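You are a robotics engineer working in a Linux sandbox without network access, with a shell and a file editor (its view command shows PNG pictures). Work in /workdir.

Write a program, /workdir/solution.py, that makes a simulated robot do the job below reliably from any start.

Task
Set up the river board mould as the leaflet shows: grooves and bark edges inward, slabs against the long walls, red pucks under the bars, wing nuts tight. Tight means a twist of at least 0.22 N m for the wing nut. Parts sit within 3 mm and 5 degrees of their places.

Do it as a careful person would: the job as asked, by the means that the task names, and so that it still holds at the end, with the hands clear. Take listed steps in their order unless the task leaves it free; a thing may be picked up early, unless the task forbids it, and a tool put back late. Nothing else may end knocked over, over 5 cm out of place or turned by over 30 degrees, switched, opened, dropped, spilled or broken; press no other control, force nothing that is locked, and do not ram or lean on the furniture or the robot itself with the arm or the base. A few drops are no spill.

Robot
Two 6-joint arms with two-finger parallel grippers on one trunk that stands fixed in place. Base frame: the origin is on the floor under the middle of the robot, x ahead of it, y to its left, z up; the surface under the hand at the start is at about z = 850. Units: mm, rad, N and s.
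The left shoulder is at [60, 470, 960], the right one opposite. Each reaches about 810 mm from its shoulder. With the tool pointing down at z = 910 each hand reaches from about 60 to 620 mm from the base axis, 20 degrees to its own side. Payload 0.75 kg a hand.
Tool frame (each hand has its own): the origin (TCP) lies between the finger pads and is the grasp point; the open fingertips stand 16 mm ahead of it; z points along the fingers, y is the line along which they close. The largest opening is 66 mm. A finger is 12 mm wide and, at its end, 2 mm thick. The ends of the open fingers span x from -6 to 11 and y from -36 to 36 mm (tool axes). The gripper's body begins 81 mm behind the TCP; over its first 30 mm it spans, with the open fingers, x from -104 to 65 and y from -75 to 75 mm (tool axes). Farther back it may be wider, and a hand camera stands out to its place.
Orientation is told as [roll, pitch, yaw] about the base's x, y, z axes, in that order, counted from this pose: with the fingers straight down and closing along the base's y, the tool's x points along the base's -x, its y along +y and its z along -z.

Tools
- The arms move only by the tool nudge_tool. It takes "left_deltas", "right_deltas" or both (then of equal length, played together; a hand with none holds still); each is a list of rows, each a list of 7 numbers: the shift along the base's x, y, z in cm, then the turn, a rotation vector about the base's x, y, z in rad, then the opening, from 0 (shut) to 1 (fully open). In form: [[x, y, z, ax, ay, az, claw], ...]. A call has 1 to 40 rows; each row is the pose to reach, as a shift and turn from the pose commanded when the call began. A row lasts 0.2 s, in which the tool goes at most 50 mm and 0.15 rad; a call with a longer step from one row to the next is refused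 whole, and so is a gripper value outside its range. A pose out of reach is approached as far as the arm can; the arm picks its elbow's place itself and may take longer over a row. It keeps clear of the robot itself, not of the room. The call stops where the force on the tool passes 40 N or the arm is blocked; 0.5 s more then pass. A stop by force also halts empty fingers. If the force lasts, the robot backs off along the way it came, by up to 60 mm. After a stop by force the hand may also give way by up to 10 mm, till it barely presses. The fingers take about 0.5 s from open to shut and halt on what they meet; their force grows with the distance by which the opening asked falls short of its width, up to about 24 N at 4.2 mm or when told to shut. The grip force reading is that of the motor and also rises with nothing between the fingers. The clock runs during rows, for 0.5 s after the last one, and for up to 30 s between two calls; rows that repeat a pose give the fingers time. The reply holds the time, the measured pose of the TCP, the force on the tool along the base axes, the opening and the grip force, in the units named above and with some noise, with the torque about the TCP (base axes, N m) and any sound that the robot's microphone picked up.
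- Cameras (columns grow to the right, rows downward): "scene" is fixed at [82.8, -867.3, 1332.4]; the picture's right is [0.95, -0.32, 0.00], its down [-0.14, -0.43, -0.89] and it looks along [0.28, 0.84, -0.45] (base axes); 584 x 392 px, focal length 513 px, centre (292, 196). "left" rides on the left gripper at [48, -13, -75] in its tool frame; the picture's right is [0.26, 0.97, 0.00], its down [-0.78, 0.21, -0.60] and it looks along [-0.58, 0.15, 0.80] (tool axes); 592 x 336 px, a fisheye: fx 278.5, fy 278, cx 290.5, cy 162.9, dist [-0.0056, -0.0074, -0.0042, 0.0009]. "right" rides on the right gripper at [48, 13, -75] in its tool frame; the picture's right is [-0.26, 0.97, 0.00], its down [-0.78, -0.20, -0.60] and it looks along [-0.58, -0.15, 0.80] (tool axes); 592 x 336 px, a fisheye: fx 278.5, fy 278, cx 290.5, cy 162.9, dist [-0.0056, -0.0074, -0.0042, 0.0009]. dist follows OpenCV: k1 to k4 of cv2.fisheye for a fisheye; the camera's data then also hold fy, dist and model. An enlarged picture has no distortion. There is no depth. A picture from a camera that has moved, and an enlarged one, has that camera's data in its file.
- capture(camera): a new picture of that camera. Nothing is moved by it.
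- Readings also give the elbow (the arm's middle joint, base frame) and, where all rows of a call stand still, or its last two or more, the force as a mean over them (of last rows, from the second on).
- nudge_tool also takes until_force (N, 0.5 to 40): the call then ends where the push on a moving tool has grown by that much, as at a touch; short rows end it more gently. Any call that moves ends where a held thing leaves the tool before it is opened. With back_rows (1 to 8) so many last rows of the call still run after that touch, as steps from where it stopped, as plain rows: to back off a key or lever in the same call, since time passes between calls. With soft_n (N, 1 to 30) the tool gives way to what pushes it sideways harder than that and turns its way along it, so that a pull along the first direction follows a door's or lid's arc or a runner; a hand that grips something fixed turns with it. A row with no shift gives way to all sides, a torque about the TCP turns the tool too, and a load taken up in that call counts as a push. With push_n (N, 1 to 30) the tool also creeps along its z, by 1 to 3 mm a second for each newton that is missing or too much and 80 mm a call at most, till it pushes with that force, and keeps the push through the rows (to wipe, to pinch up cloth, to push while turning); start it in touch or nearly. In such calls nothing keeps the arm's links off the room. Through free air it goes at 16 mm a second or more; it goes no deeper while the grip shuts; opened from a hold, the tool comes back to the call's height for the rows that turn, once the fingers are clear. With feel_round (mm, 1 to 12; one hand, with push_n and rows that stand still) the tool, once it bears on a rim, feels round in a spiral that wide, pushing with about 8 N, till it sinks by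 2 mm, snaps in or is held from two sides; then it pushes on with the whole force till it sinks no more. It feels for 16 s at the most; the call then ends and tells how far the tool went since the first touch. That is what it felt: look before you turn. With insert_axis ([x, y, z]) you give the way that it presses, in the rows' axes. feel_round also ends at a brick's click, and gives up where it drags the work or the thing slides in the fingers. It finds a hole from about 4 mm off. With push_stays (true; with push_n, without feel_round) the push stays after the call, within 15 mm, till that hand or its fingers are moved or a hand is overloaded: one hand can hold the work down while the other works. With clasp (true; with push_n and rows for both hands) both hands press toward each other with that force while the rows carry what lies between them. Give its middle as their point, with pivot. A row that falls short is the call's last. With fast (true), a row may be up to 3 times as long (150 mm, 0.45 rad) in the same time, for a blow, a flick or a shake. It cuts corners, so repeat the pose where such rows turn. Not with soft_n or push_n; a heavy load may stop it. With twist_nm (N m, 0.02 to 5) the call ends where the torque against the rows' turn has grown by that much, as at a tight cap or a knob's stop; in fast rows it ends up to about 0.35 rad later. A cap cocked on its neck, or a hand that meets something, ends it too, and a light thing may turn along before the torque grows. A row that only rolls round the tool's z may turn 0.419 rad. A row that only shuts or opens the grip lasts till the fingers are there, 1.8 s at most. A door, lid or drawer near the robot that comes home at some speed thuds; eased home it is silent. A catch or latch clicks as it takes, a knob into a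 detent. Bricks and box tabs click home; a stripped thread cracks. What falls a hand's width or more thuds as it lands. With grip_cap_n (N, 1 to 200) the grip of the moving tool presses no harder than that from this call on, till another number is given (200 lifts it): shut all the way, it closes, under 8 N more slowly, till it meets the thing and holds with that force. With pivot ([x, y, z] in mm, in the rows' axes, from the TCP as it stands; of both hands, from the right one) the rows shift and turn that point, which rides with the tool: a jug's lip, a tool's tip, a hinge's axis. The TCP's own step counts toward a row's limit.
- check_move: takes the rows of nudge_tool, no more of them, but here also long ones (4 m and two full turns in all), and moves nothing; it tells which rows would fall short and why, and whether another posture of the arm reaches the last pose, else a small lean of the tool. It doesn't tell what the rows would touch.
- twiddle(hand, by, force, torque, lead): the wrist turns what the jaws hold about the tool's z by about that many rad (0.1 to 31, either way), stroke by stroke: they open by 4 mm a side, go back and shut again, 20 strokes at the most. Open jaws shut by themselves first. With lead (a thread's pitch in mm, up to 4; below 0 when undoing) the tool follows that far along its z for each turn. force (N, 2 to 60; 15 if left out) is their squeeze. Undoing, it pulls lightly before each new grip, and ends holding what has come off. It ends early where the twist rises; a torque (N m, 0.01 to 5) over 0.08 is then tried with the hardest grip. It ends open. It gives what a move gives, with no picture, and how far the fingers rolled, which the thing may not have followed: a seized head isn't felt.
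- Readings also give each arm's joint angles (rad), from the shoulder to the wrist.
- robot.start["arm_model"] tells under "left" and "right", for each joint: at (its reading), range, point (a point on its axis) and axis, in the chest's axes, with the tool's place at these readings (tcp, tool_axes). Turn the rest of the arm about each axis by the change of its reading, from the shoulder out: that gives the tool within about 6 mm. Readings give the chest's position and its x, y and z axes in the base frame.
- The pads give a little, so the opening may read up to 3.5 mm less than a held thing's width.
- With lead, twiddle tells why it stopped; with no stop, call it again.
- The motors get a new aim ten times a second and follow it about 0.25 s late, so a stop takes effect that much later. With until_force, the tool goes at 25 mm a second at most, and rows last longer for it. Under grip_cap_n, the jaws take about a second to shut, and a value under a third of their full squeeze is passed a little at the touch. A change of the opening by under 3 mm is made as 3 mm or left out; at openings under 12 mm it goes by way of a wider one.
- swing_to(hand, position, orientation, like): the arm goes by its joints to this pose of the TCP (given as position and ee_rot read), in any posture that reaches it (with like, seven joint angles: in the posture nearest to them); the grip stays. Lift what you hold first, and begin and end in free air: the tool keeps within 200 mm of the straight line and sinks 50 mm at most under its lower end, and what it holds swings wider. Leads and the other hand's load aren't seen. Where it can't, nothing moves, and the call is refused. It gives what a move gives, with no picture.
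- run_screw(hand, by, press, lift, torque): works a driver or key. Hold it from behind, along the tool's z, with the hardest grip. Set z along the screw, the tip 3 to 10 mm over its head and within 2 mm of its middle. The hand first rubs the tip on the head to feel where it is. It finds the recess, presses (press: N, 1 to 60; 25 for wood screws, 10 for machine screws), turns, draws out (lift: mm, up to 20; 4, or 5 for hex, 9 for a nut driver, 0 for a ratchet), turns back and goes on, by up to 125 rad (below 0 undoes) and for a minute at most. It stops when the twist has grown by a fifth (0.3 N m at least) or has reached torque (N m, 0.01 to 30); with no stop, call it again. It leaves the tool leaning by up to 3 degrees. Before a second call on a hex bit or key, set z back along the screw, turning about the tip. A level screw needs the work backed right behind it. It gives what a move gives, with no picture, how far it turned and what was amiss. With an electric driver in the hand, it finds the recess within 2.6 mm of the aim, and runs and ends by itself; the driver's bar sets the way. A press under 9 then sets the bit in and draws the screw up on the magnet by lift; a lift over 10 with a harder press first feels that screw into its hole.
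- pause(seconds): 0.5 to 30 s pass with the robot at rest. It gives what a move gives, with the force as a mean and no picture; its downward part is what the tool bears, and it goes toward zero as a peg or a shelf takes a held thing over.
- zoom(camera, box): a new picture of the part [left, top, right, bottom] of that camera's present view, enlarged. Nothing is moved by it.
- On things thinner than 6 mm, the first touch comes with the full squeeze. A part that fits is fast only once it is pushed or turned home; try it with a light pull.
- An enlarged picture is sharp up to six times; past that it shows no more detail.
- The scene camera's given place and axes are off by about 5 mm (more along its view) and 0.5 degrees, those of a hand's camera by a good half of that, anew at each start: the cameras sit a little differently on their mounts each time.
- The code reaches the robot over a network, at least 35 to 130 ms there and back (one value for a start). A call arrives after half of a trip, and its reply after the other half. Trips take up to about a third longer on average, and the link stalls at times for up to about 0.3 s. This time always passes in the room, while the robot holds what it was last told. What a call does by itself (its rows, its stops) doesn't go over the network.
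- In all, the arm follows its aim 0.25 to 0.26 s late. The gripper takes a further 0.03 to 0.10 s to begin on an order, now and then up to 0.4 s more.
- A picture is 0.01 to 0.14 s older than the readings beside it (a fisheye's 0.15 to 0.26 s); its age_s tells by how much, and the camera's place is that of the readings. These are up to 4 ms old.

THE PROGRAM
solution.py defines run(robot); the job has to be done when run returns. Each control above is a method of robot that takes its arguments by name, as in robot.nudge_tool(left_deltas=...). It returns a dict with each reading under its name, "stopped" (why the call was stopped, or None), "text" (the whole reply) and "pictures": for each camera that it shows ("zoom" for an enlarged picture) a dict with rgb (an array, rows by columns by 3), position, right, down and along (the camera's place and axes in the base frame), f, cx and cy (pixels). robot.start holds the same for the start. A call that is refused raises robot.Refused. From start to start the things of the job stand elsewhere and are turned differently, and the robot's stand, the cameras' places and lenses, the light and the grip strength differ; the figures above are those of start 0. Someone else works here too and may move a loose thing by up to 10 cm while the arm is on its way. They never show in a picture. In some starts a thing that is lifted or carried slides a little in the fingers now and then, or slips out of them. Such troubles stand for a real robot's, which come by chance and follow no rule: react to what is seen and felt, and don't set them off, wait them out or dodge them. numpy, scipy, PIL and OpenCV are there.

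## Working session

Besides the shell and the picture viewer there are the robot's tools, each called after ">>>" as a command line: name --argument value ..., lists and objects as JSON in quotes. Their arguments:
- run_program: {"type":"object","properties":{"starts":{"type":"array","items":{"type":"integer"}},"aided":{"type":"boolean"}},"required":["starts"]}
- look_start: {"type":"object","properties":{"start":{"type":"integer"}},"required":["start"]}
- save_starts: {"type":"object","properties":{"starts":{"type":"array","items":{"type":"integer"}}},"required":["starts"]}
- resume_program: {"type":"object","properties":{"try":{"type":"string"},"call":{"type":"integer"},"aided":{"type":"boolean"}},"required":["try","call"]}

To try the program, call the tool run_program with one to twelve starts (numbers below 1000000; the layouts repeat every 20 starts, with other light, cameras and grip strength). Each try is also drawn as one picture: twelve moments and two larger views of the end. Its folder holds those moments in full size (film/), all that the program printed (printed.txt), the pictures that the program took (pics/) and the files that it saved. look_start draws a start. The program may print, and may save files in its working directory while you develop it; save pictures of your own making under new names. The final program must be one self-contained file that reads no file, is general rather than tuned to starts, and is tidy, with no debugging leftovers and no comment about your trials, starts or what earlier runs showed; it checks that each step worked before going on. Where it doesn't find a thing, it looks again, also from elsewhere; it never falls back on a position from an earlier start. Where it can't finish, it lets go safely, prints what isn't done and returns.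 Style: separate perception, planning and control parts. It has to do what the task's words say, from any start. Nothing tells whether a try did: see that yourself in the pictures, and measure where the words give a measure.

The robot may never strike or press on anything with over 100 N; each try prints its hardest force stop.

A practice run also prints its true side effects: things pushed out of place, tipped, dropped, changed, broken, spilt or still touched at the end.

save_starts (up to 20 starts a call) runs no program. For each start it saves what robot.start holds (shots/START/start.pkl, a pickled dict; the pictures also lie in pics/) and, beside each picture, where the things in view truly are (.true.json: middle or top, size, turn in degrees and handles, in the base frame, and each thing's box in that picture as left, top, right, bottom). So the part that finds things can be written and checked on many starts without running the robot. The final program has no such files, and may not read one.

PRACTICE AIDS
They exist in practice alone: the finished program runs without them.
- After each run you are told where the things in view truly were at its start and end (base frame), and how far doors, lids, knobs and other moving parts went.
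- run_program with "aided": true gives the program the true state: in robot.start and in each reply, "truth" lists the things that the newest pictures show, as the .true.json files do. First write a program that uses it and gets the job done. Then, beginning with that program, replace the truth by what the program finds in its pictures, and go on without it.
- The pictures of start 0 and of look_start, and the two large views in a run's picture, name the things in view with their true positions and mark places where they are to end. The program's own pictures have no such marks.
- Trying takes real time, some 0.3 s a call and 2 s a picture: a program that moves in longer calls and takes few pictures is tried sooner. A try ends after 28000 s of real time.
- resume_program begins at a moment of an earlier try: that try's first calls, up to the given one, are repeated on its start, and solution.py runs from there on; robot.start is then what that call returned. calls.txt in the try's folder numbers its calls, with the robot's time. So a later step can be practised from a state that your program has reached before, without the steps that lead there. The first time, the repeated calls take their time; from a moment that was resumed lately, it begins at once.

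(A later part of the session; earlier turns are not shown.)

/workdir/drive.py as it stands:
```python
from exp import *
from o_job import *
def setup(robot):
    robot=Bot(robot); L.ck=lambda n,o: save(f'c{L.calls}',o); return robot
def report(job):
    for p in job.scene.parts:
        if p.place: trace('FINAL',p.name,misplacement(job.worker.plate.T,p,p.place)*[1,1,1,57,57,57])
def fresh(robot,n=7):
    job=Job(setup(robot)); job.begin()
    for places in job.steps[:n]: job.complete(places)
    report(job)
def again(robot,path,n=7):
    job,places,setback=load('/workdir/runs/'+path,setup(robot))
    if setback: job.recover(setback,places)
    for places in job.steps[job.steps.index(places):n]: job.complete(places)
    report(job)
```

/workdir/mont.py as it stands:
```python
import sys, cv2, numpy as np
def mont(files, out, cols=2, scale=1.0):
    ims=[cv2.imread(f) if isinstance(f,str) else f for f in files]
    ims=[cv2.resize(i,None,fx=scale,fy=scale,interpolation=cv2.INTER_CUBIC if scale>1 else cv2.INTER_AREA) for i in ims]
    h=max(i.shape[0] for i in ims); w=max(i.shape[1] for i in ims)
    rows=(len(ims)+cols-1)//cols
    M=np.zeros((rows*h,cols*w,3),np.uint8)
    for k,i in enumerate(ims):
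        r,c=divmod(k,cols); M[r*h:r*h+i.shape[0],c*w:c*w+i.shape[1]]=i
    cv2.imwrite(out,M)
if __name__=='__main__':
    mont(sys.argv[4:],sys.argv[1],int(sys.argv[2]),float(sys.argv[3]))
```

```bash
cd /workdir; ./lg runs/030_start0 "home [1-9]\| fit \| CK \|learn\|seek" | cut -c1-130 | head -24; for s in 1 3 5; do ./lg runs/030_start$s NOPE | grep "===\|!!!\|STOP\|SOUND\|refind\|found\|pushed\|FINAL" | cut -c1-150; done
```

```text
runs/030_start0
[7 16s] plate 0.867097795009613 [385. 45. 879.] -96.0
[41 83s] === move LW left place 2.8 [15. 0. 28.] lean 29
[43 114s] !!! SETBACK lost a LW
[49 127s] refind [0.87]
[49 127s] found LW [543.41 28.52 862.] -95.36106248426273 [0. -0. 1.]
[49 127s] !!! SETBACK lost a LW
[55 140s] refind [0.85]
[55 140s] found LW [579.78 3.92 862.] 83.98249731440225 [0. 0. 1.]
[55 140s] !!! SETBACK lost a LW
[61 154s] refind [0.9]
[61 154s] found LW [543.47 28.84 862.] -95.31061167115844 [0. -0. 1.]
[61 154s] !!! SETBACK lost a LW
[67 167s] refind [0.84]
[67 167s] found LW [580.09 3.91 862.] 83.9784899983288 [0. 0. 1.]
[67 167s] !!! SETBACK lost a LW
[73 181s] refind [0.9]
[73 181s] found LW [543.53 28.8 862.] -95.34661588829076 [0. -0. 1.]
[73 181s] !!! SETBACK lost a LW
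[79 194s] refind [0.86]
[79 194s] found LW [579.85 3.91 862.] 83.99688674744071 [0. 0. 1.]
[79 194s] !!! SETBACK lost a LW
[85 208s] refind [0.89]
[85 208s] found LW [543.51 28.82 862.] -95.30136190639747 [0. -0. 1.]
[41 82s] === move LW left place 1.9 [-0. -0. 28.] lean 25
[46 118s] !!! SETBACK the fingers are blocked
[48 122s] === move LW left place 1.9 [-0. -0. 28.] lean 22
[57 132s] !!! SETBACK lost a LW
[73 159s] === move LW left place 0.7 [-0. 0. 28.] lean 10
[98 204s] === move LW left place 5.5 [0. -0. 28.] lean 34
[105 218s] !!! SETBACK lost a LW
[118 244s] refind [0.87]
[118 244s] found LW [655.61 100.68 861.99] 82.46119682179301 [0. 0. 1.]
[118 244s] === move LW left place 7.7 [30. -0. 28.] lean 42
[128 259s] STOPPED nudge_tool stopped in row 6 (left hand): the force on the tool passed its limit at 40 N (the readings are from after the stop); the
[128 259s] !!! SETBACK stopped in row 6 (left hand): the force on the tool passed its limit at 40 N (the readings are from after the stop); the comman
[132 264s] STOPPED nudge_tool stopped in row 5 (left hand): the force on the tool passed its limit at 40 N (the readings are from after the stop); the
[132 264s] !!! SETBACK stopped in row 5 (left hand): the force on the tool passed its limit at 40 N (the readings are from after the stop); the comman
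[136 269s] STOPPED nudge_tool stopped in row 7 (left hand): the force on the tool passed its limit at 40 N (the readings are from after the stop); the
[136 269s] !!! SETBACK stopped in row 7 (left hand): the force on the tool passed its limit at 40 N (the readings are from after the stop); the comman
[152 284s] !!! SETBACK the part does not go down
[167 300s] === move LW left place 1.7 [0. 0. 28.] lean 25
[235 396s] !!! SETBACK found no way in
[251 414s] === move LW left place 2.0 [0. -0. 28.] lean 20
[319 509s] !!! SETBACK found no way in
[335 528s] === move LW left place 1.6 [15. -0. 28.] lean 25
[401 620s] !!! SETBACK found no way in
[416 637s] === move LW left place 1.5 [-15. -0. 28.] lean 25
[485 732s] !!! SETBACK found no way in
[500 750s] === move LW left place 2.9 [-15. -0. 28.] lean 25
[568 844s] !!! SETBACK found no way in
[584 862s] === move LW left place 2.0 [15. -0. 28.] lean 15
[647 953s] !!! SETBACK found no way in
[663 972s] === move LW left place 2.8 [-15. -0. 28.] lean 25
[731 1067s] !!! SETBACK found no way in
[747 1085s] === move LW left place 2.1 [15. 0. 28.] lean 20
[821 1189s] !!! SETBACK found no way in
[41 85s] === move LW left place 2.9 [15. 0. 28.] lean 29
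[48 122s] !!! SETBACK lost a LW
[60 146s] refind [0.87]
[60 146s] found LW [533.81 12.15 862.] -97.55852545170218 [0. -0. 1.]
[60 146s] === move LW left place 3.1 [0. -0. 28.] lean 28
[68 159s] !!! SETBACK lost a LW
[80 184s] refind [0.86]
[80 184s] found LW [546.04 6.23 861.99] -99.3330606258337 [0. -0. 1.]
[80 184s] === move LW right place 6.8 [30. 0. 28.] lean 30
[104 233s] === move LW right place 5.1 [-30. -0. 28.] lean 38
[156 302s] !!! SETBACK the part does not go down
[173 320s] !!! SETBACK the part does not go down
[187 336s] === move LW left place 1.5 [15. 0. 28.] lean 25
[212 378s] === move EW left place 0.7 [0. -0. 20.] lean 15
[244 428s] === move EW left stop 6.1 [0. 0. 20.] lean 11
[262 459s] === move EW right place 0.7 [0. -0. 20.] lean 15
[293 514s] === move walnut left place 1.8 [0. 3.75 17.] lean 0
[332 582s] pushed 29.598962754464598 [1.42 -0.36]
[332 582s] === move ash left place 1.8 [27.8 -3.95 17.] lean 5
[376 655s] pushed 33.921428611847595 [-1.29 -0.9]
[376 655s] === move puck right place 0.3 [0. -0. 7.] lean 10
[402 696s] === move puck right place 0.3 [-0. 0. 7.] lean 10
[424 725s] === move puck right place 0.3 [-0. 0. 7.] lean 10
[446 761s] === move puck right place 0.3 [0. -0. 7.] lean 10
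[468 790s] === move puck right place 0.3 [0. -0. 7.] lean 10
[488 816s] === move puck right place 2.6 [0. 0. 7.] lean 35
[508 857s] === move puck right place 3.4 [0. 0. 7.] lean 40
[530 898s] === move puck left place 0.3 [-0. -0. 7.] lean 10
[551 931s] === move bar right place 1.3 [-0. -0. 8.] lean 10
[573 970s] === move bar right stop 5.8 [-0. 0. 8.] lean 15
[593 1010s] === move bar left place 0.5 [-0. -0. 8.] lean 20
[620 1059s] === move washer right place 0.4 [-0. 0. 1.] lean 10
[652 1121s] === move washer right place 0.5 [-0. -0. 1.] lean 10
[674 1158s] === move washer right place 1.2 [0. -0. 1.] lean 25
[708 1206s] === move washer right place 3.5 [0. 0. 1.] lean 40
[762 1285s] FINAL LW [-0.34 1.1 0.01 0.02 -0.02 -0.01]
[762 1285s] FINAL bar [-0.59 1.13 -0.24 -0. -0.01 -0.12]
[762 1285s] FINAL bar [1.01 0.84 -0.25 0.03 -0.03 -0.05]
[762 1285s] FINAL walnut [-2.24 -0.04 0.03 0.06 0.04 0.01]
[762 1285s] FINAL ash [1.26 1.23 -0.17 0. 0.04 0.01]
[762 1285s] FINAL puck [0.48 0.69 -0. 0.01 0. 0.]
[762 1285s] FINAL puck [-1.52 -0.73 0.12 0.01 0.01 -0.]
[762 1285s] FINAL puck [-0.24 0.13 0.12 0.01 -0. -0.]
[762 1285s] FINAL puck [-0.48 0.21 0.12 0. -0. 0.]
[762 1285s] FINAL EW [-0.75 1.6 -0.01 0.02 -0.02 0.16]
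[762 1285s] FINAL EW [0.35 0.37 -0.32 0.02 0.01 -0.21]
[762 1285s] FINAL washer [-0.14 -0.15 0.01 0. -0. -0.]
[762 1285s] FINAL washer [-0.37 0.02 -0.01 0. -0. -0.]
[762 1285s] FINAL washer [-0.1 0.12 0.03 -0. 0. -0.]
[762 1285s] FINAL washer [0.1 -0.07 -0.05 -0. -0. 0.]
[762 1285s] FINAL LW [-0.83 -0.83 -0.16 0.08 0.04 0.01]
[41 81s] === move LW left place 2.7 [0. 0. 28.] lean 22
[61 140s] !!! SETBACK lost a LW
[74 166s] refind [0.87]
[74 166s] found LW [573.37 68.71 862.] -94.82109902928008 [0. -0. 1.]
[74 166s] === move LW left place 2.9 [0. 0. 28.] lean 28
[81 177s] !!! SETBACK lost a LW
[93 200s] refind [0.88]
[93 200s] found LW [579.06 67.09 862.] -94.86946317730609 [0. -0. 1.]
[93 200s] === move LW left place 3.7 [-0. 0. 28.] lean 28
[110 231s] !!! SETBACK lost a LW
[128 262s] !!! SETBACK the part does not go down
[144 275s] !!! SETBACK the part does not go down
[162 289s] !!! SETBACK the part does not go down
[179 306s] === move LW left place 0.9 [-0. -0. 28.] lean 10
[202 351s] === move LW left place 6.4 [15. 0. 28.] lean 38
[210 364s] STOPPED nudge_tool stopped in row 7 (left hand): the force on the tool passed its limit at 40 N (the readings are from after the stop); the
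[210 364s] !!! SETBACK stopped in row 7 (left hand): the force on the tool passed its limit at 40 N (the readings are from after the stop); the comman
[214 368s] STOPPED nudge_tool stopped in row 5 (left hand): the force on the tool passed its limit at 40 N (the readings are from after the stop); the
[214 368s] !!! SETBACK stopped in row 5 (left hand): the force on the tool passed its limit at 40 N (the readings are from after the stop); the comman
[229 386s] === move LW left place 1.6 [0. 0. 28.] lean 25
[254 419s] === move EW left place 0.8 [-0. -0. 20.] lean 0
[287 468s] === move EW left place 5.6 [-25. -0. 20.] lean 30
[325 528s] === move walnut left place 2.2 [0. 3.75 17.] lean 10
[356 575s] !!! SETBACK lost a walnut
[362 591s] refind [0.61, 0.61]
[370 612s] refind [0.62, 0.58]
[370 612s] found walnut [397.69 83.65 879.] -94.55490411481568 [0. -0. 1.]
[373 628s] !!! SETBACK lost a walnut
[379 644s] refind [0.63, 0.62]
[387 664s] refind [0.62, 0.62]
[387 664s] found walnut [397.69 84.33 879.28] -94.57804781793409 [0.01 0.01 1.]
[390 682s] !!! SETBACK lost a walnut
[396 697s] refind [0.61, 0.62]
[404 719s] refind [0.62, 0.62]
[404 719s] found walnut [398.05 84.25 879.] -94.56844721882945 [0. -0. 1.]
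[414 746s] pushed 35.80756768204982 [2.14 1.19]
[425 760s] pushed 9.751061421639362 [0.63 0.76]
[425 760s] === move ash left place 1.5 [-13.9 -1.25 17.] lean 10
[434 777s] !!! SETBACK the fingers missed
[436 780s] === move ash left place 1.5 [-13.9 -1.25 17.] lean 10
[444 790s] !!! SETBACK the fingers missed
[446 793s] === move ash left place 1.6 [-13.9 -1.25 17.] lean 10
[454 803s] !!! SETBACK the fingers missed
[456 805s] === move ash left place 2.3 [27.8 -3.95 17.] lean 5
[460 810s] !!! SETBACK the fingers are blocked
[462 813s] === move ash left place 1.9 [-13.9 -1.25 17.] lean 10
[470 823s] !!! SETBACK the fingers missed
[472 826s] === move ash left place 2.6 [41.7 -4.2 17.] lean 5
[476 831s] !!! SETBACK the fingers are blocked
[478 834s] === move ash left place 2.8 [-13.9 -1.25 17.] lean 10
[485 843s] !!! SETBACK the fingers missed
[487 846s] === move ash left place 3.1 [27.8 -3.95 17.] lean 5
[491 851s] !!! SETBACK the fingers are blocked
[493 854s] === move ash left place 1.7 [27.8 -3.95 17.] lean 0
[497 859s] !!! SETBACK the fingers are blocked
[499 861s] === move ash left place 3.0 [-27.8 -1.45 17.] lean 5
[510 874s] !!! SETBACK the fingers missed
[512 877s] === move ash left place 2.0 [-13.9 -1.25 17.] lean 5
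[518 885s] !!! SETBACK the fingers missed
[520 888s] === move ash left place 3.1 [-27.8 -1.45 17.] lean 15
[529 899s] !!! SETBACK the fingers missed
```

```bash
cd /workdir && cat > lr <<'E'
#!/bin/bash
# lr run from to [exclude]
./lg runs/$1 "${4:-home [1-9]\| CK }" | awk -v a=$2 -v b=$3 '{n=substr($1,2)+0; if(n>=a&&n<=b)print}' | cut -c1-${W:-150}
E
chmod +x lr; ./lr 030_start3 42 49; ./lr 030_start3 61 69;  ./lr 030_start1 42 58; ./lr 030_start5 42 62; rm -f tmp/a.png; python3 mont.py tmp/a.png 4 0.5 runs/030_start3/snap/00{43,48,62,68}_see.jpg runs/030_start1/snap/00{43,50,57,59}_see.jpg runs/030_start5/snap/00{4,5,6}[0-9]_see.jpg; ls runs/030_start{1,5}/snap | head -12 | tr '\n' ' '
```

```text
[43 116s] fit left [0.84 363.] [-0.11 -0.51 -0.91 0.03 0.08 -0.11] [plate 0.09, LW 0.84, LW 0.51]
[43 116s] saw LW 0.85 [0.07 0.21 0.02 0. -0. -0.01]
[43 116s] home 0 [-0.85 -0.83 -13.29] 0.4
[45 119s] home 0 [0.78 0.53 -0.77] 0.3
[46 120s] shut 26.6 25.0 skew 15.7
[48 122s] fit left [0.72 270.] [-0.1 0.01 0.54 -0.01 -0. -0.02] [plate 0.18, LW 0.09, LW 0.90]
[48 122s] fit left [0.72 269.] [-0.13 -0.01 0.61 -0. 0. -0.04] [plate 0.14, LW 0.28, LW 0.93]
[48 122s] fit left [0.73 266.] [-0.14 -0.01 0.61 -0. -0. -0.04] [plate 0.18, LW 0.29, LW 0.91]
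[48 122s] fit left [0.71 271.] [-0.12 -0.01 0.62 -0. 0.01 -0.05] [plate 0.13, LW 0.26, LW 0.93]
[48 122s] fit left [0.71 271.] [-0.14 -0.01 0.6 -0. -0. -0.04] [plate 0.13, LW 0.27, LW 0.93]
[48 122s] fit left [0.65 223.] [-0.15 -0.01 0.61 -0. -0.01 -0.04] [plate 0.12, LW 0.14, LW 0.93]
[48 122s] !!! SETBACK lost a LW
[62 151s] fit left [0.83 486.] [-0.26 -0.33 0.2 0.03 -0. -0.03] [plate 0.18, LW 0.65, LW 0.94]
[62 151s] saw LW 0.94 [0.22 0.32 -0.01 -0. -0. 0.02]
[62 151s] home 0 [-0.06 2.06 -8.07] 0.3
[64 154s] home 0 [-0.7 0.98 -5.12] 0.4
[66 157s] shut 27.4 25.0 skew 24.1
[68 159s] fit left [0.56 351.] [-0.03 0. 0.01 -0.01 -0. 0.01] [plate 0.15, LW 0.47, LW 0.24]
[68 159s] fit left [0.55 358.] [-0.09 -0.03 0.07 -0.02 -0. 0.02] [plate 0.18, LW 0.47, LW 0.06]
[68 159s] fit left [0.54 367.] [-0.09 -0.03 0.07 -0.03 -0. 0.02] [plate 0.18, LW 0.45, LW 0.24]
[68 159s] fit left [0.44 313.] [-0.07 -0.04 0.03 -0.04 -0.01 0.01] [plate 0.18, LW 0.46, LW 0.04]
[68 159s] fit left [0.54 369.] [-0.08 -0.03 0.07 -0.02 -0. 0.02] [plate 0.16, LW 0.46, LW 0.25]
[68 159s] fit left [0.45 302.] [-0.07 -0.06 0.01 -0.05 -0.01 0.01] [plate 0.15, LW 0.47, LW 0.04]
[68 159s] !!! SETBACK lost a LW
[43 114s] fit left [0.76 446.] [0.63 -0.96 1.62 -0.12 -0.1 -0.05] [plate 0.34, LW 0.90, LW 0.71]
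[43 114s] saw LW 0.9 [-0.18 0.14 -0.01 -0. 0. -0.06]
[43 114s] home 0 [-2.18 2.71 15.51] 0.5
[46 118s] !!! SETBACK the fingers are blocked
[48 122s] === move LW left place 1.9 [-0. -0. 28.] lean 22
[50 124s] fit left [0.59 537.] [-0.16 0.14 -0.46 -0.03 0.04 0.06] [plate 0.55, LW 0.67, LW 0.30, walnut 0.96]
[50 124s] saw LW 0.67 [0.65 0.42 0.02 0. -0. 0.02]
[50 124s] home 0 [-1.25 -0.23 -18.03] 0.9
[52 126s] home 0 [0.41 0.38 -4.2] 0.3
[55 130s] shut 25.5 25.0 skew 15.9
[57 132s] fit left [0.61 220.] [-0.31 0.16 -1.64 0.14 0.22 -0.01] [plate 0.18, LW 0.43, LW 0.87]
[57 132s] fit left [0.63 216.] [-0.61 0.19 -1.27 0.16 0.18 -0.02] [plate 0.17, LW 0.79, LW 0.92]
[57 132s] fit left [0.62 217.] [-0.61 0.19 -1.27 0.16 0.18 -0.02] [plate 0.17, LW 0.79, LW 0.92]
[57 132s] fit left [0.63 211.] [-0.61 0.19 -1.27 0.16 0.18 -0.02] [plate 0.18, LW 0.78, LW 0.92]
[57 132s] fit left [0.62 222.] [-0.61 0.19 -1.26 0.16 0.19 -0.02] [plate 0.17, LW 0.44, LW 0.92]
[57 132s] fit left [0.48 196.] [-0.61 0.19 -1.26 0.16 0.19 -0.02] [plate 0.18, LW 0.10, LW 0.92]
[57 132s] !!! SETBACK lost a LW
[43 112s] fit left [0.8 419.] [-1.12 0.56 0.1 0.06 -0.04 -0.01] [plate 0.11, LW 0.89, LW 0.63, walnut 0.96]
[43 112s] saw LW 0.89 [0.24 -0.12 0. 0.01 -0. 0.11]
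[43 112s] home 0 [-0.06 -0.53 -9.17] 0.4
[46 116s] home 0 [1.71 -1.87 0.37] 0.4
[50 121s] shut 25.4 25.0 skew 16.1
[52 123s] fit left [0.67 286.] [-0.11 -0.12 0.31 -0.08 -0.09 -0.02] [plate 0.16, LW 0.27, LW 0.90, walnut 0.88]
[52 123s] fit left [0.66 289.] [-0.32 -0.16 0.4 -0.11 -0.14 -0.06] [plate 0.20, LW 0.26, LW 0.89, walnut 0.85]
[52 123s] fit left [0.66 290.] [-0.32 -0.15 0.39 -0.11 -0.14 -0.06] [plate 0.20, LW 0.26, LW 0.90, walnut 0.85]
[52 123s] fit left [0.57 246.] [-0.33 -0.13 0.41 -0.1 -0.14 -0.06] [plate 0.20, LW 0.26, LW 0.90, walnut 0.88]
[52 123s] fit left [0.89 262.] [-0.35 -0.14 0.39 -0.12 -0.15 -0.04] [plate 0.20, LW 0.25, LW 0.90, walnut 0.85]
[52 123s] saw LW 0.92 [0.17 -0.18 2.37 -0.04 0.5 -1.58]
[52 123s] release cost 0.16882413608157573
[54 128s] fit left [0.85 348.] [0.25 -0.66 -0.04 -0.16 0.04 -0.03] [plate 0.85, LW 0.89]
[54 128s] saw LW 0.89 [0.21 -1.21 -0.07 -0.07 0.07 -0.06]
[56 131s] fit left [0.82 229.] [-0.04 0.08 0.12 0.04 -0.01 0.01] [LW 0.90, walnut 0.75]
[56 131s] saw LW 0.9 [-0. 0.15 0.15 0.06 -0. 0.01]
[56 131s] home 0 [-1.86 2.37 -3.09 -1.43 2.33 -3.61] 0.3
[58 133s] misses [-0.83 -0.1 -3.72 -0.83 -0.1 -3.77]
[59 134s] misses [-0.24 -0.44 -2.06 -0.11 -0.46 -1.44]
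[59 134s] misses [-0.24 -0.44 -2.06 -0.11 -0.46 -1.44]
[61 140s] fit left [0.46 225.] [-0.01 0.04 0.02 -0. -0. 0.] [LW 0.12]
[61 140s] fit left [0.61 211.] [0. 0.07 0.03 0. 0. 0.] [LW 0.24]
[61 140s] fit left [0.39 265.] [-0.01 0.08 0.04 -0. -0.01 0.01] [LW 0.06, ash 0.48]
[61 140s] fit left [0.61 209.] [-0. 0.07 0.03 0. 0. 0.01] [LW 0.24]
[61 140s] fit left [0.38 272.] [-0.01 0.08 0.04 -0. -0.01 0.01] [LW 0.06, walnut 0.82, ash 0.41]
[61 140s] fit left [0.61 208.] [-0. 0.07 0.03 0. 0. 0.01] [LW 0.25]
[61 140s] !!! SETBACK lost a LW
runs/030_start1/snap: 0043_see.jpg 0050_see.jpg 0057_see.jpg 0060_see.jpg 0063_see.jpg 0065_see.jpg 0073_see.jpg 0075_see.jpg 0081_see.jpg 0083_see.jpg 0085_see.jpg [ WARN:0@0.022] global loadsave.cpp:275 findDecoder imread_('runs/030_start1/snap/0059_see.jpg'): can't open/read file: check file path/integrity
Traceback (most recent call last):
  File "/workdir/mont.py", line 12, in <module>
    mont(sys.argv[4:],sys.argv[1],int(sys.argv[2]),float(sys.argv[3]))
    ~~~~^^^^^^^^^^^^^^^^^^^^^^^^^^^^^^^^^^^^^^^^^^^^^^^^^^^^^^^^^^^^^^
  File "/workdir/mont.py", line 4, in mont
    ims=[cv2.resize(i,None,fx=scale,fy=scale,interpolation=cv2.INTER_CUBIC if scale>1 else cv2.INTER_AREA) for i in ims]
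         ~~~~~~~~~~^^^^^^^^^^^^^^^^^^^^^^^^^^^^^^^^^^^^^^^^^^^^^^^^^^^^^^^^^^^^^^^^^^^^^^^^^^^^^^^^^^^^^^^
cv2.error: OpenCV(4.12.0) /io/opencv/modules/imgproc/src/resize.cpp:4208: error: (-215:Assertion failed) !ssize.empty() in function 'resize'
```

View /workdir/tmp/a.png

```text
The path /workdir/tmp/a.png does not exist. Please provide a valid path.
```

```bash
cd /workdir; wc -l src/*.py; cat solution.py; cat src/drive.py; cat src/devlog.py; cat src/harness.py
```

```text
   104 src/a_geometry.py
   179 src/b_shapes.py
   157 src/c_parts.py
   277 src/d_vision.py
    13 src/devlog.py
   100 src/e_arm.py
   259 src/f_scene.py
   248 src/g_search.py
   126 src/h_space.py
   329 src/i_plan.py
   183 src/j_motion.py
    62 src/k_survey.py
   298 src/l_work.py
    99 src/m_refind.py
   112 src/o_job.py
  2546 total
import sys; sys.path.insert(0,'/workdir')
from drive import *
def run(robot): fresh(robot,6)
"""Development only: trace() and snapshot() lines are stripped by build.py."""
import numpy as np, time
np.set_printoptions(precision=2,suppress=True,linewidth=200)
class L: out=None; clock=0; calls=0; pics=0; t0=time.time(); snap=None
def trace(*a):
    if L.out: print(f'[{L.calls} {L.clock:.0f}s {time.time()-L.t0:.0f}r]',*a,file=L.out,flush=True)
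def snapshot(*a,**k):
    if L.snap: L.snap(*a,**k)
def record(arm):
    if L.rec: L.rec(arm)
def checkpoint(*a):
    if L.ck: L.ck(*a)
L.rec=None; L.ck=Nonecat: src/drive.py: No such file or directory
cat: src/harness.py: No such file or directory
```

```bash
cd /workdir; cat src/a_geometry.py src/b_shapes.py src/c_parts.py
```

```text
import functools
import itertools

import cv2
import numpy as np
from scipy.linalg import block_diag
from scipy.spatial import ConvexHull
from scipy.spatial.transform import Rotation
from devlog import trace, snapshot, record, checkpoint

# ======================================================================================
# Geometry: poses are 4 x 4 matrices, lengths are mm, angles are rad
# ======================================================================================

EX, EY, EZ = np.eye(3)
TOOL_DOWN = np.diag([-1.0, 1.0, -1.0])
DEG = np.pi / 180


def norm(v):
    return float(np.linalg.norm(v))


def unit(v):
    v = np.asarray(v, float)
    return v / np.maximum(np.linalg.norm(v, axis=-1, keepdims=True), 1e-12)


def wrap(angle, period=2 * np.pi):
    return (angle + period / 2) % period - period / 2


def rot(vector):
    return Rotation.from_rotvec(np.array(vector, float)).as_matrix()


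def rot_z(angle):
    return rot([0.0, 0.0, angle])


def rotvec(R):
    return Rotation.from_matrix(R).as_rotvec()


def rot_between(a, b):
    """The smallest rotation that takes direction a to direction b."""
    axis = np.cross(a, b)
    return rot(unit(axis) * np.arctan2(norm(axis), np.dot(a, b)))


def angle_between(a, b):
    return float(np.arctan2(norm(np.cross(a, b)), np.dot(a, b)))


def pose(position=(0, 0, 0), R=None):
    R = np.eye(3) if R is None else R
    T = np.zeros((*np.broadcast_shapes(np.shape(position)[:-1], R.shape[:-2]), 4, 4))
    T[..., :3, :3], T[..., :3, 3], T[..., 3, 3] = R, position, 1
    return T


def inv(T):
    return pose(-np.einsum('...ji,...j->...i', T[..., :3, :3], T[..., :3, 3]), np.swapaxes(T[..., :3, :3], -1, -2))


def apply(T, points):
    """One point or rows of points, moved by one pose or by each of many."""
    points = np.asarray(points, float)
    if points.ndim == 1:
        return T[..., :3, :3] @ points + T[..., :3, 3]
    return points @ np.swapaxes(T[..., :3, :3], -1, -2) + T[..., None, :3, 3]


def shifted(T, shift):
    return pose(T[..., :3, 3] + shift, T[..., :3, :3])


def lifted(T, height):
    return shifted(T, np.multiply.outer(height, EZ))


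def turned(T, R, pivot):
    return pose((T[..., :3, 3] - pivot) @ R.T + pivot, R @ T[..., :3, :3])


def stepped(T, step):
    """T moved by a step: a shift of its origin and a turn about it, in base axes."""
    return pose(T[..., :3, 3] + step[..., :3], rot(step[..., 3:]) @ T[..., :3, :3])


def step_between(A, B):
    return np.r_[B[:3, 3] - A[:3, 3], rotvec(B[:3, :3] @ A[:3, :3].T)]


def blend(A, B, share):
    return stepped(A, step_between(A, B) * share)


def heading(direction):
    return float(np.arctan2(direction[1], direction[0]))


def level(angle):
    return np.array([np.cos(angle), np.sin(angle), 0.0])
from a_geometry import *
# ======================================================================================
# Shapes: the edges that a camera can see, and convex solids that hide what lies behind
# ======================================================================================


class Solid:
    """A convex solid, held as planes (normals . x <= offsets) and as corners."""

    def __init__(self, corners):
        hull = ConvexHull(corners)
        planes = hull.equations
        _, first = np.unique(np.round(planes, 2) + 0.0, axis=0, return_index=True)
        self.normals, self.offsets = planes[first, :3], -planes[first, 3]
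        self.corners = np.asarray(corners, float)[hull.vertices]
        self.centre = self.corners.mean(0)
        self.radius = np.linalg.norm(self.corners - self.centre, axis=1).max()

    def hides(self, eye, points, margin):
        """Which points lie behind the solid, grown by margin, as seen from eye."""
        rays = points - eye
        length = np.linalg.norm(rays, axis=1)
        along = np.clip(rays @ (self.centre - eye) / length ** 2, 0, 1)
        miss = np.linalg.norm(eye + along[:, None] * rays - self.centre, axis=1)
        near = np.flatnonzero(miss < self.radius + abs(margin))
        hidden = np.zeros(len(points), bool)
        if len(near):
            rate = rays[near] @ self.normals.T
            room = self.offsets + margin - self.normals @ eye
            at = room / np.where(np.abs(rate) < 1e-9, 1e-9, rate)
            enter = np.where(rate < 0, at, 0).max(1)
            leave = np.where(rate >= 0, at, np.inf).min(1)
            hidden[near] = (enter < leave) & (enter < 1)
        return hidden

    def edge_points(self, spacing):
        """The corners, and points along the edges between them."""
        on_plane = (np.abs(self.corners @ self.normals.T - self.offsets) < 0.3).astype(int)
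        points = [self.corners]
        for i, j in np.argwhere(np.triu(on_plane @ on_plane.T >= 2, 1)):
            count = int(norm(self.corners[i] - self.corners[j]) / spacing) + 2
            points.append(np.linspace(self.corners[i], self.corners[j], count)[1:-1])
        return np.vstack(points)

    def surface_points(self, spacing):
        """Points all over the faces and edges."""
        axes = [np.linspace(a, b, int((b - a) / spacing) + 2) for a, b in zip(self.corners.min(0), self.corners.max(0))]
        grid = box_corners(*axes)
        depths = self.offsets - grid @ self.normals.T
        points = grid + self.normals[depths.argmin(1)] * depths.min(1)[:, None]
        return np.vstack([self.edge_points(spacing), points[(np.abs(depths.min(1)) < spacing / 2) & (self.distance(points) < 0.1)]])

    def distance(self, points):
        """A lower bound of each point's distance from the solid, negative inside."""
        return (points @ self.normals.T - self.offsets).max(-1)


def thinned(points, spacing):
    return points[np.sort(np.unique(np.round(points / spacing), axis=0, return_index=True)[1])]


def box_corners(x, y, z):
    return np.array(list(itertools.product(x, y, z)), float)


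def circle(radius, count, centre=(0, 0)):
    angles = (np.arange(count) + 0.5) * 2 * np.pi / count
    return np.c_[np.cos(angles), np.sin(angles)] * radius + centre


def extruded(outline, z0, z1):
    return np.vstack([np.c_[outline, np.full(len(outline), z)] for z in (z0, z1)])


class Shape:
    """Edges are sampled: each sample has a point, a tangent, the normals of its two faces
    and the look of the material that it bounds. The sides of a shiny shape mirror what it stands
    on, so only the edges of its upward faces show. The flaw tells how far off its edges may seem."""

    def __init__(self, spacing, shiny=False, flaw=0.15):
        self.spacing, self.shiny, self.flaw = spacing, shiny, flaw
        self.samples = np.zeros((0, 13))
        self.shafts = []
        self.solids = []

    def _add(self, points, tangents, face, other, look):
        columns = [np.broadcast_to(c, points.shape) for c in (points, tangents, face, other)]
        self.samples = np.vstack([self.samples, np.c_[np.hstack(columns), np.full(len(points), look)]])

    def line(self, a, b, face, other, look, count=None):
        a, b = np.asarray(a, float), np.asarray(b, float)
        count = count or max(2, round(norm(b - a) / self.spacing))
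        share = (np.arange(count) + 0.5) / count
        self._add(a + share[:, None] * (b - a), unit(b - a), face, other, look)

    def rim(self, centre, radius, up, look, hole=False, count=28):
        """A round edge on a flat face whose normal is up (1 or -1) times z."""
        radial = np.c_[circle(1, count), np.zeros(count)]
        self._add(centre + radius * radial, np.cross(EZ, radial), up * EZ, -radial if hole else radial, look)

    def shaft(self, centre, radius, z0, z1, look):
        self.shafts.append((np.asarray(centre, float), radius, z0, z1, look))

    def cylinder(self, centre, radius, z0, z1):
        self.solids.append(Solid(extruded(circle(radius, 14, centre), z0, z1)))

    def prism(self, outline, z0, z1, look, frame=np.eye(4), skip=(), faces=(1, -1), uprights=True):
        """The edges of an anticlockwise outline, drawn out from z0 to z1."""
        R, outline = frame[:3, :3], np.asarray(outline, float)
        sides = np.roll(outline, -1, 0) - outline
        outward = unit(np.c_[sides[:, 1], -sides[:, 0], np.zeros(len(sides))])
        for i, a in enumerate(outline):
            if i in skip:
                continue
            for up in faces:
                ends = apply(frame, [[*p, z1 if up > 0 else z0] for p in (a, a + sides[i])])
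                self.line(*ends, R @ EZ * up, R @ outward[i], look)
            if uprights and np.cross(outward[i - 1], outward[i])[2] > 0.5:
                self.line(*apply(frame, [[*a, z0], [*a, z1]]), R @ outward[i - 1], R @ outward[i], look)

    def seen_from(self, eye, up=EZ):
        """Points, tangents, outward directions, looks and outline flags of the edges facing eye."""
        points, tangents, face, other = (self.samples[:, i:i + 3] for i in (0, 3, 6, 9))
        sight = unit(eye - points)
        a, b = (face * sight).sum(1), (other * sight).sum(1)
        swap = (a <= 0.05)[:, None]
        inner, outer = np.where(swap, other, face), np.where(swap, face, other)
        outward = outer - inner * (outer * inner).sum(1, keepdims=True)
        facing = ((a > 0.1) & ((face @ up > 0.35) | (not self.shiny))) | ((b > 0.1) & ((other @ up > 0.35) | (not self.shiny)))
        parts = [np.c_[points, tangents, outward, self.samples[:, 12], np.minimum(a, b) <= 0.05][facing]]
        for centre, radius, z0, z1, look in self.shafts:
            towards = eye[:2] - centre
            if norm(towards) < 2 * radius:
                continue
            count = max(3, round((z1 - z0) / min(self.spacing, 2.0)))
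            heights = z0 + (np.arange(count) + 0.5) / count * (z1 - z0)
            for side in (-1, 1):
                radial = level(heading(towards) + side * np.arccos(radius / norm(towards)))
                parts.append(np.c_[np.tile(centre + radius * radial[:2], (count, 1)), heights,
                                   np.tile([*EZ, *radial, look, 1], (count, 1))])
        return np.vstack(parts)

    def corners(self):
        return np.vstack([solid.corners for solid in self.solids])

    def cloud(self):
        return np.vstack([points for solid in self.solids for points in (solid.edge_points(7.0), solid.centre)])

    def centre(self):
        return (self.corners.min(0) + self.corners.max(0)) / 2

    def radius(self):
        return np.linalg.norm(self.corners - self.centre, axis=1).max()


def solid_shape(*corner_sets):
    shape = Shape(0)
    shape.solids = [Solid(corners) for corners in corner_sets]
    return shape


def rectangle(length, width):
    return np.array([[-1, -1], [1, -1], [1, 1], [-1, 1]]) * [length / 2, width / 2]


def clearance(a, b, enough=20.0):
    """The gap between two bodies, or enough if it is wider than that."""
    gap = enough
    if norm(apply(a.T, a.shape.centre) - apply(b.T, b.shape.centre)) < a.shape.radius + b.shape.radius + enough:
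        for one, other in ((a, b), (b, a)):
            points, corners = apply(inv(other.T) @ one.T, one.shape.cloud), other.shape.corners
            points = points[((points > corners.min(0) - gap) & (points < corners.max(0) + gap)).all(1)]
            if len(points):
                gap = min(gap, *(solid.distance(points).min() for solid in other.shape.solids))
    return gap
from b_shapes import *
# ======================================================================================
# The kit. In the mould's frame the origin is the middle of the plate's top, x runs along
# the long walls and y points away from the robot. A part's origin is the middle of its foot.
# ======================================================================================

ANY, DARK, WHITE, METAL, MIRROR, RED, HOLE, WALNUT, ASH = range(9)

TABLE_Z, BOARD_THICKNESS, PLATE_HEIGHT = 850.0, 12.0, 17.0
BOARD = ((-490.0, 490.0), (-110.0, 240.0))
PLATE = (340.0, 210.0, 15.0)
STUD_X, STUD_Y, STUD_TOP, STUD_RADIUS = 80.0, 87.5, 74.0, 3.9
STUDS = [np.array([x, y, STUD_TOP]) for y in (STUD_Y, -STUD_Y) for x in (-STUD_X, STUD_X)]
LONG_WALL = (340.0, 25.0, 40.0)
GROOVE = (139.5, 160.5, 6.5)
END_WALL = (162.0, 20.0, 40.0)
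SLAB_LENGTH, SLAB_HEIGHT, SLAB_BACK = 278.0, 25.0, 23.5
ASH_WIDTHS = [55.6, 56.4, 56.5, 54.5, 50.3, 46.9, 43.9, 43.6, 44.1, 44.5, 43.8, 41.5, 39.1, 38.6, 40.3, 43.2, 46.2, 49.5, 52.3, 52.3, 50.5]
WALNUT_WIDTHS = [39.8, 43.5, 46.9, 50.1, 51.9, 51.6, 50.6, 50.8, 52.0, 53.6, 54.5, 53.2, 49.7, 46.5, 43.1, 40.3, 39.6, 40.7, 41.9, 41.7, 40.5]
BAR = (209.6, 27.6, 16.0)
PUCK_RADIUS, PUCK_HEIGHT, PUCK_Y = 14.9, 14.0, 53.5
WASHER_RADIUS, WASHER_HEIGHT = 11.85, 2.0
HUB_RADIUS, HUB_HEIGHT, WING_THICKNESS = 8.0, 11.7, 3.3
WING = [(7.0, 1.4), (12.5, 2.8), (20.35, 12.1), (20.2, 20.4), (12.5, 20.3), (7.0, 10.5)]


def plate_shape(size=PLATE, top=STUD_TOP, sx=STUD_X, sy=STUD_Y, radius=STUD_RADIUS, face=2.85, inset=0.3):
    shape = Shape(5.0)
    length, width, height = size
    shape.prism(rectangle(length, width), -height, -inset, DARK, uprights=False)
    shape.solids.append(Solid(extruded(rectangle(length, width), -height, -inset)))
    for x, y in itertools.product((-sx, sx), (-sy, sy)):
        shape.shaft((x, y), radius, 10, top - 20, ANY)
        shape.shaft((x, y), radius, top - 18, top - 1.5, METAL)
        shape.rim((x, y, top), face, 1, ANY, count=20)
        shape.cylinder((x, y), radius, 0, top - 1)
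    return shape


def long_wall_shape(size=LONG_WALL, groove=GROOVE, hole=4.45, sx=STUD_X):
    """The grooves are on the +y side."""
    shape = Shape(4.0)
    (x, y), height, (a, b, depth) = (size[0] / 2, size[1] / 2), size[2], groove
    shape.prism([(-x, -y), (x, -y), (x, y), (b, y), (b, y - depth), (a, y - depth), (a, y),
                 (-a, y), (-a, y - depth), (-b, y - depth), (-b, y), (-x, y)], 0, height, WHITE)
    for side in (-1, 1):
        shape.rim((side * sx, 0, height), hole, 1, HOLE, hole=True, count=20)
    for xs, ys in (((-x, x), (-y, y - depth)), ((-a, a), (0, y)), ((b, x), (0, y)), ((-x, -b), (0, y))):
        shape.solids.append(Solid(box_corners(xs, ys, (0, height))))
    return shape


def block_shape(size, look):
    shape = Shape(3.0)
    shape.prism(rectangle(*size[:2]), 0, size[2], look)
    shape.solids.append(Solid(extruded(rectangle(*size[:2]), 0, size[2])))
    return shape


def bar_shape(size=BAR, hole=4.9, sy=STUD_Y):
    shape = block_shape(size, METAL)
    for side in (-1, 1):
        shape.rim((side * sy, 0, size[2]), hole, 1, HOLE, hole=True, count=20)
    return shape


def slab_shape(widths, length=SLAB_LENGTH, height=SLAB_HEIGHT):
    """The sawn edge is at y = -SLAB_BACK and the bark on the +y side."""
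    shape = Shape(3.5, flaw=0.7)
    bark = np.c_[np.linspace(-length / 2, length / 2, len(widths)), np.array(widths) - SLAB_BACK]
    shape.prism(np.vstack([bark[[0, -1]] * [1, 0] - [0, SLAB_BACK], bark[::-1]]), 0, height, ANY)
    for i in range(0, len(bark) - 1, 4):
        piece = bark[i:i + 5]
        shape.solids.append(Solid(extruded(np.vstack([piece, piece[[0, -1]] * [1, 0] - [0, SLAB_BACK]]), 0, height)))
    return shape


def disc_shape(radius, height, look, bore=None):
    shape = Shape(2.0)
    shape.rim((0, 0, height), radius, 1, look, count=40)
    shape.rim((0, 0, 0), radius, -1, look, count=40)
    if bore:
        shape.rim((0, 0, height), bore, 1, HOLE, hole=True, count=20)
    else:
        shape.shaft((0, 0), radius, 0, height, look)
    shape.cylinder((0, 0), radius, 0, height)
    return shape


def nut_shape(radius=HUB_RADIUS, height=HUB_HEIGHT, wing=WING, thickness=WING_THICKNESS, bore=4.9):
    """The wings lie along x."""
    shape = Shape(1.2, shiny=True)
    shape.rim((0, 0, height), radius, 1, METAL, count=32)
    shape.rim((0, 0, height), bore, 1, ANY, hole=True, count=20)
    shape.rim((0, 0, 0), radius, -1, METAL, count=32)
    shape.cylinder((0, 0), radius, 0, height)
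    for turn in (0, np.pi):
        frame = pose(R=rot_z(turn) @ rot(EX * np.pi / 2))
        shape.prism(wing, -thickness / 2, thickness / 2, METAL, frame, skip=(len(wing) - 1,))
        shape.solids.append(Solid(apply(frame, extruded(np.array(wing), -thickness / 2, thickness / 2))))
    return shape


UPRIGHT, ON_SIDE = np.eye(3), rot(EX * np.pi / 2)


class Kind:
    """A sort of part. It is sought with its foot at the given heights over the board, and its
    shape repeats after a turn by period about its z."""

    def __init__(self, name, shape, look, count, mass, period, heights=(0,), rests=(UPRIGHT,)):
        self.name, self.shape, self.look, self.count, self.mass = name, shape, look, count, mass
        self.period, self.heights, self.rests = period, heights, rests

    def resting(self, R, z):
        """The pose in which the part, turned by R, stands on the level z with its middle at x = y = 0."""
        return pose([*-(R @ self.shape.centre)[:2], z - (self.shape.corners @ R[2]).min()], R)


BASE_PLATE = Kind('plate', plate_shape(), DARK, 1, 0, np.pi)
LONG = Kind('long wall', long_wall_shape(), WHITE, 2, 0.32, 2 * np.pi)
END = Kind('end wall', block_shape(END_WALL, WHITE), WHITE, 2, 0.12, np.pi, (0, -BOARD_THICKNESS / 2, -BOARD_THICKNESS),
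           (UPRIGHT, ON_SIDE))
ASH_SLAB = Kind('ash slab', slab_shape(ASH_WIDTHS), ASH, 1, 0.22, 2 * np.pi)
WALNUT_SLAB = Kind('walnut slab', slab_shape(WALNUT_WIDTHS), WALNUT, 1, 0.21, 2 * np.pi)
PUCK = Kind('puck', disc_shape(PUCK_RADIUS, PUCK_HEIGHT, RED), RED, 4, 0.01, 0)
CLAMP = Kind('bar', bar_shape(), METAL, 2, 0.25, np.pi)
WASHER = Kind('washer', disc_shape(WASHER_RADIUS, WASHER_HEIGHT, METAL, 4.4), MIRROR, 4, 0.006, 0, (8, 0))
NUT = Kind('wing nut', nut_shape(), MIRROR, 4, 0.025, np.pi, rests=(UPRIGHT, ON_SIDE))

# The gripper, in the tool's frame. A finger is a wedge that touches with its tip.
TIP = np.array([3.8, 0.0, 16.0])
FULL_OPENING = 66.0
GRIPPER_BODY = [box_corners((-30, 24), (-77, 77), (-108, -80)), box_corners((-42, 18), (-24, 24), (-160, -100)),
                np.vstack([box_corners((-115, -68), (-24, 24), (-135, -102)), box_corners((-60, -30), (-24, 24), (-155, -125))]),
                box_corners((-28, 28), (-38, 38), (-230, -150))]
CAMERA_BODY = box_corners((20, 67), (-28, 28), (-100, -70))


@functools.lru_cache(maxsize=None)
def gripper_shape(opening):
    shape = Shape(1.5)
    for side in (-1, 1):
        def points(rows):
            return np.array([(x, side * (opening / 2 + y), z) for x, y, z in rows])

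        tip = points([(8.8, -0.15, 16), (-1.25, -0.15, 16), (8.8, 1.8, 16), (-1.25, 1.8, 16)])
        root = points([(17.7, 4.3, -29), (-17.35, 4.3, -29), (17.7, 21.55, -29), (-17.35, 21.55, -29)])
        inner, outer = unit([0, -side * 45, -4.45]), unit([0, side * 45, 19.75])
        shape.line(tip[0], tip[1], inner, EZ, DARK)
        shape.line(tip[1], root[1], inner, unit([-45, 0, 16.1]), DARK)
        shape.line(tip[2], root[2], unit([45, 0, 8.9]), outer, DARK)
        knuckle = points([(x, y, z) for x, z in ((17.7, -29), (-17.35, -29), (27, -47), (27, -57), (-30, -55),
                                                 (18, -82), (-26, -82)) for y in (4.3, 27)])
        shape.solids += [Solid(np.vstack([tip, root])), Solid(knuckle)]
    shape.solids += [Solid(corners) for corners in GRIPPER_BODY]
    return shape
```

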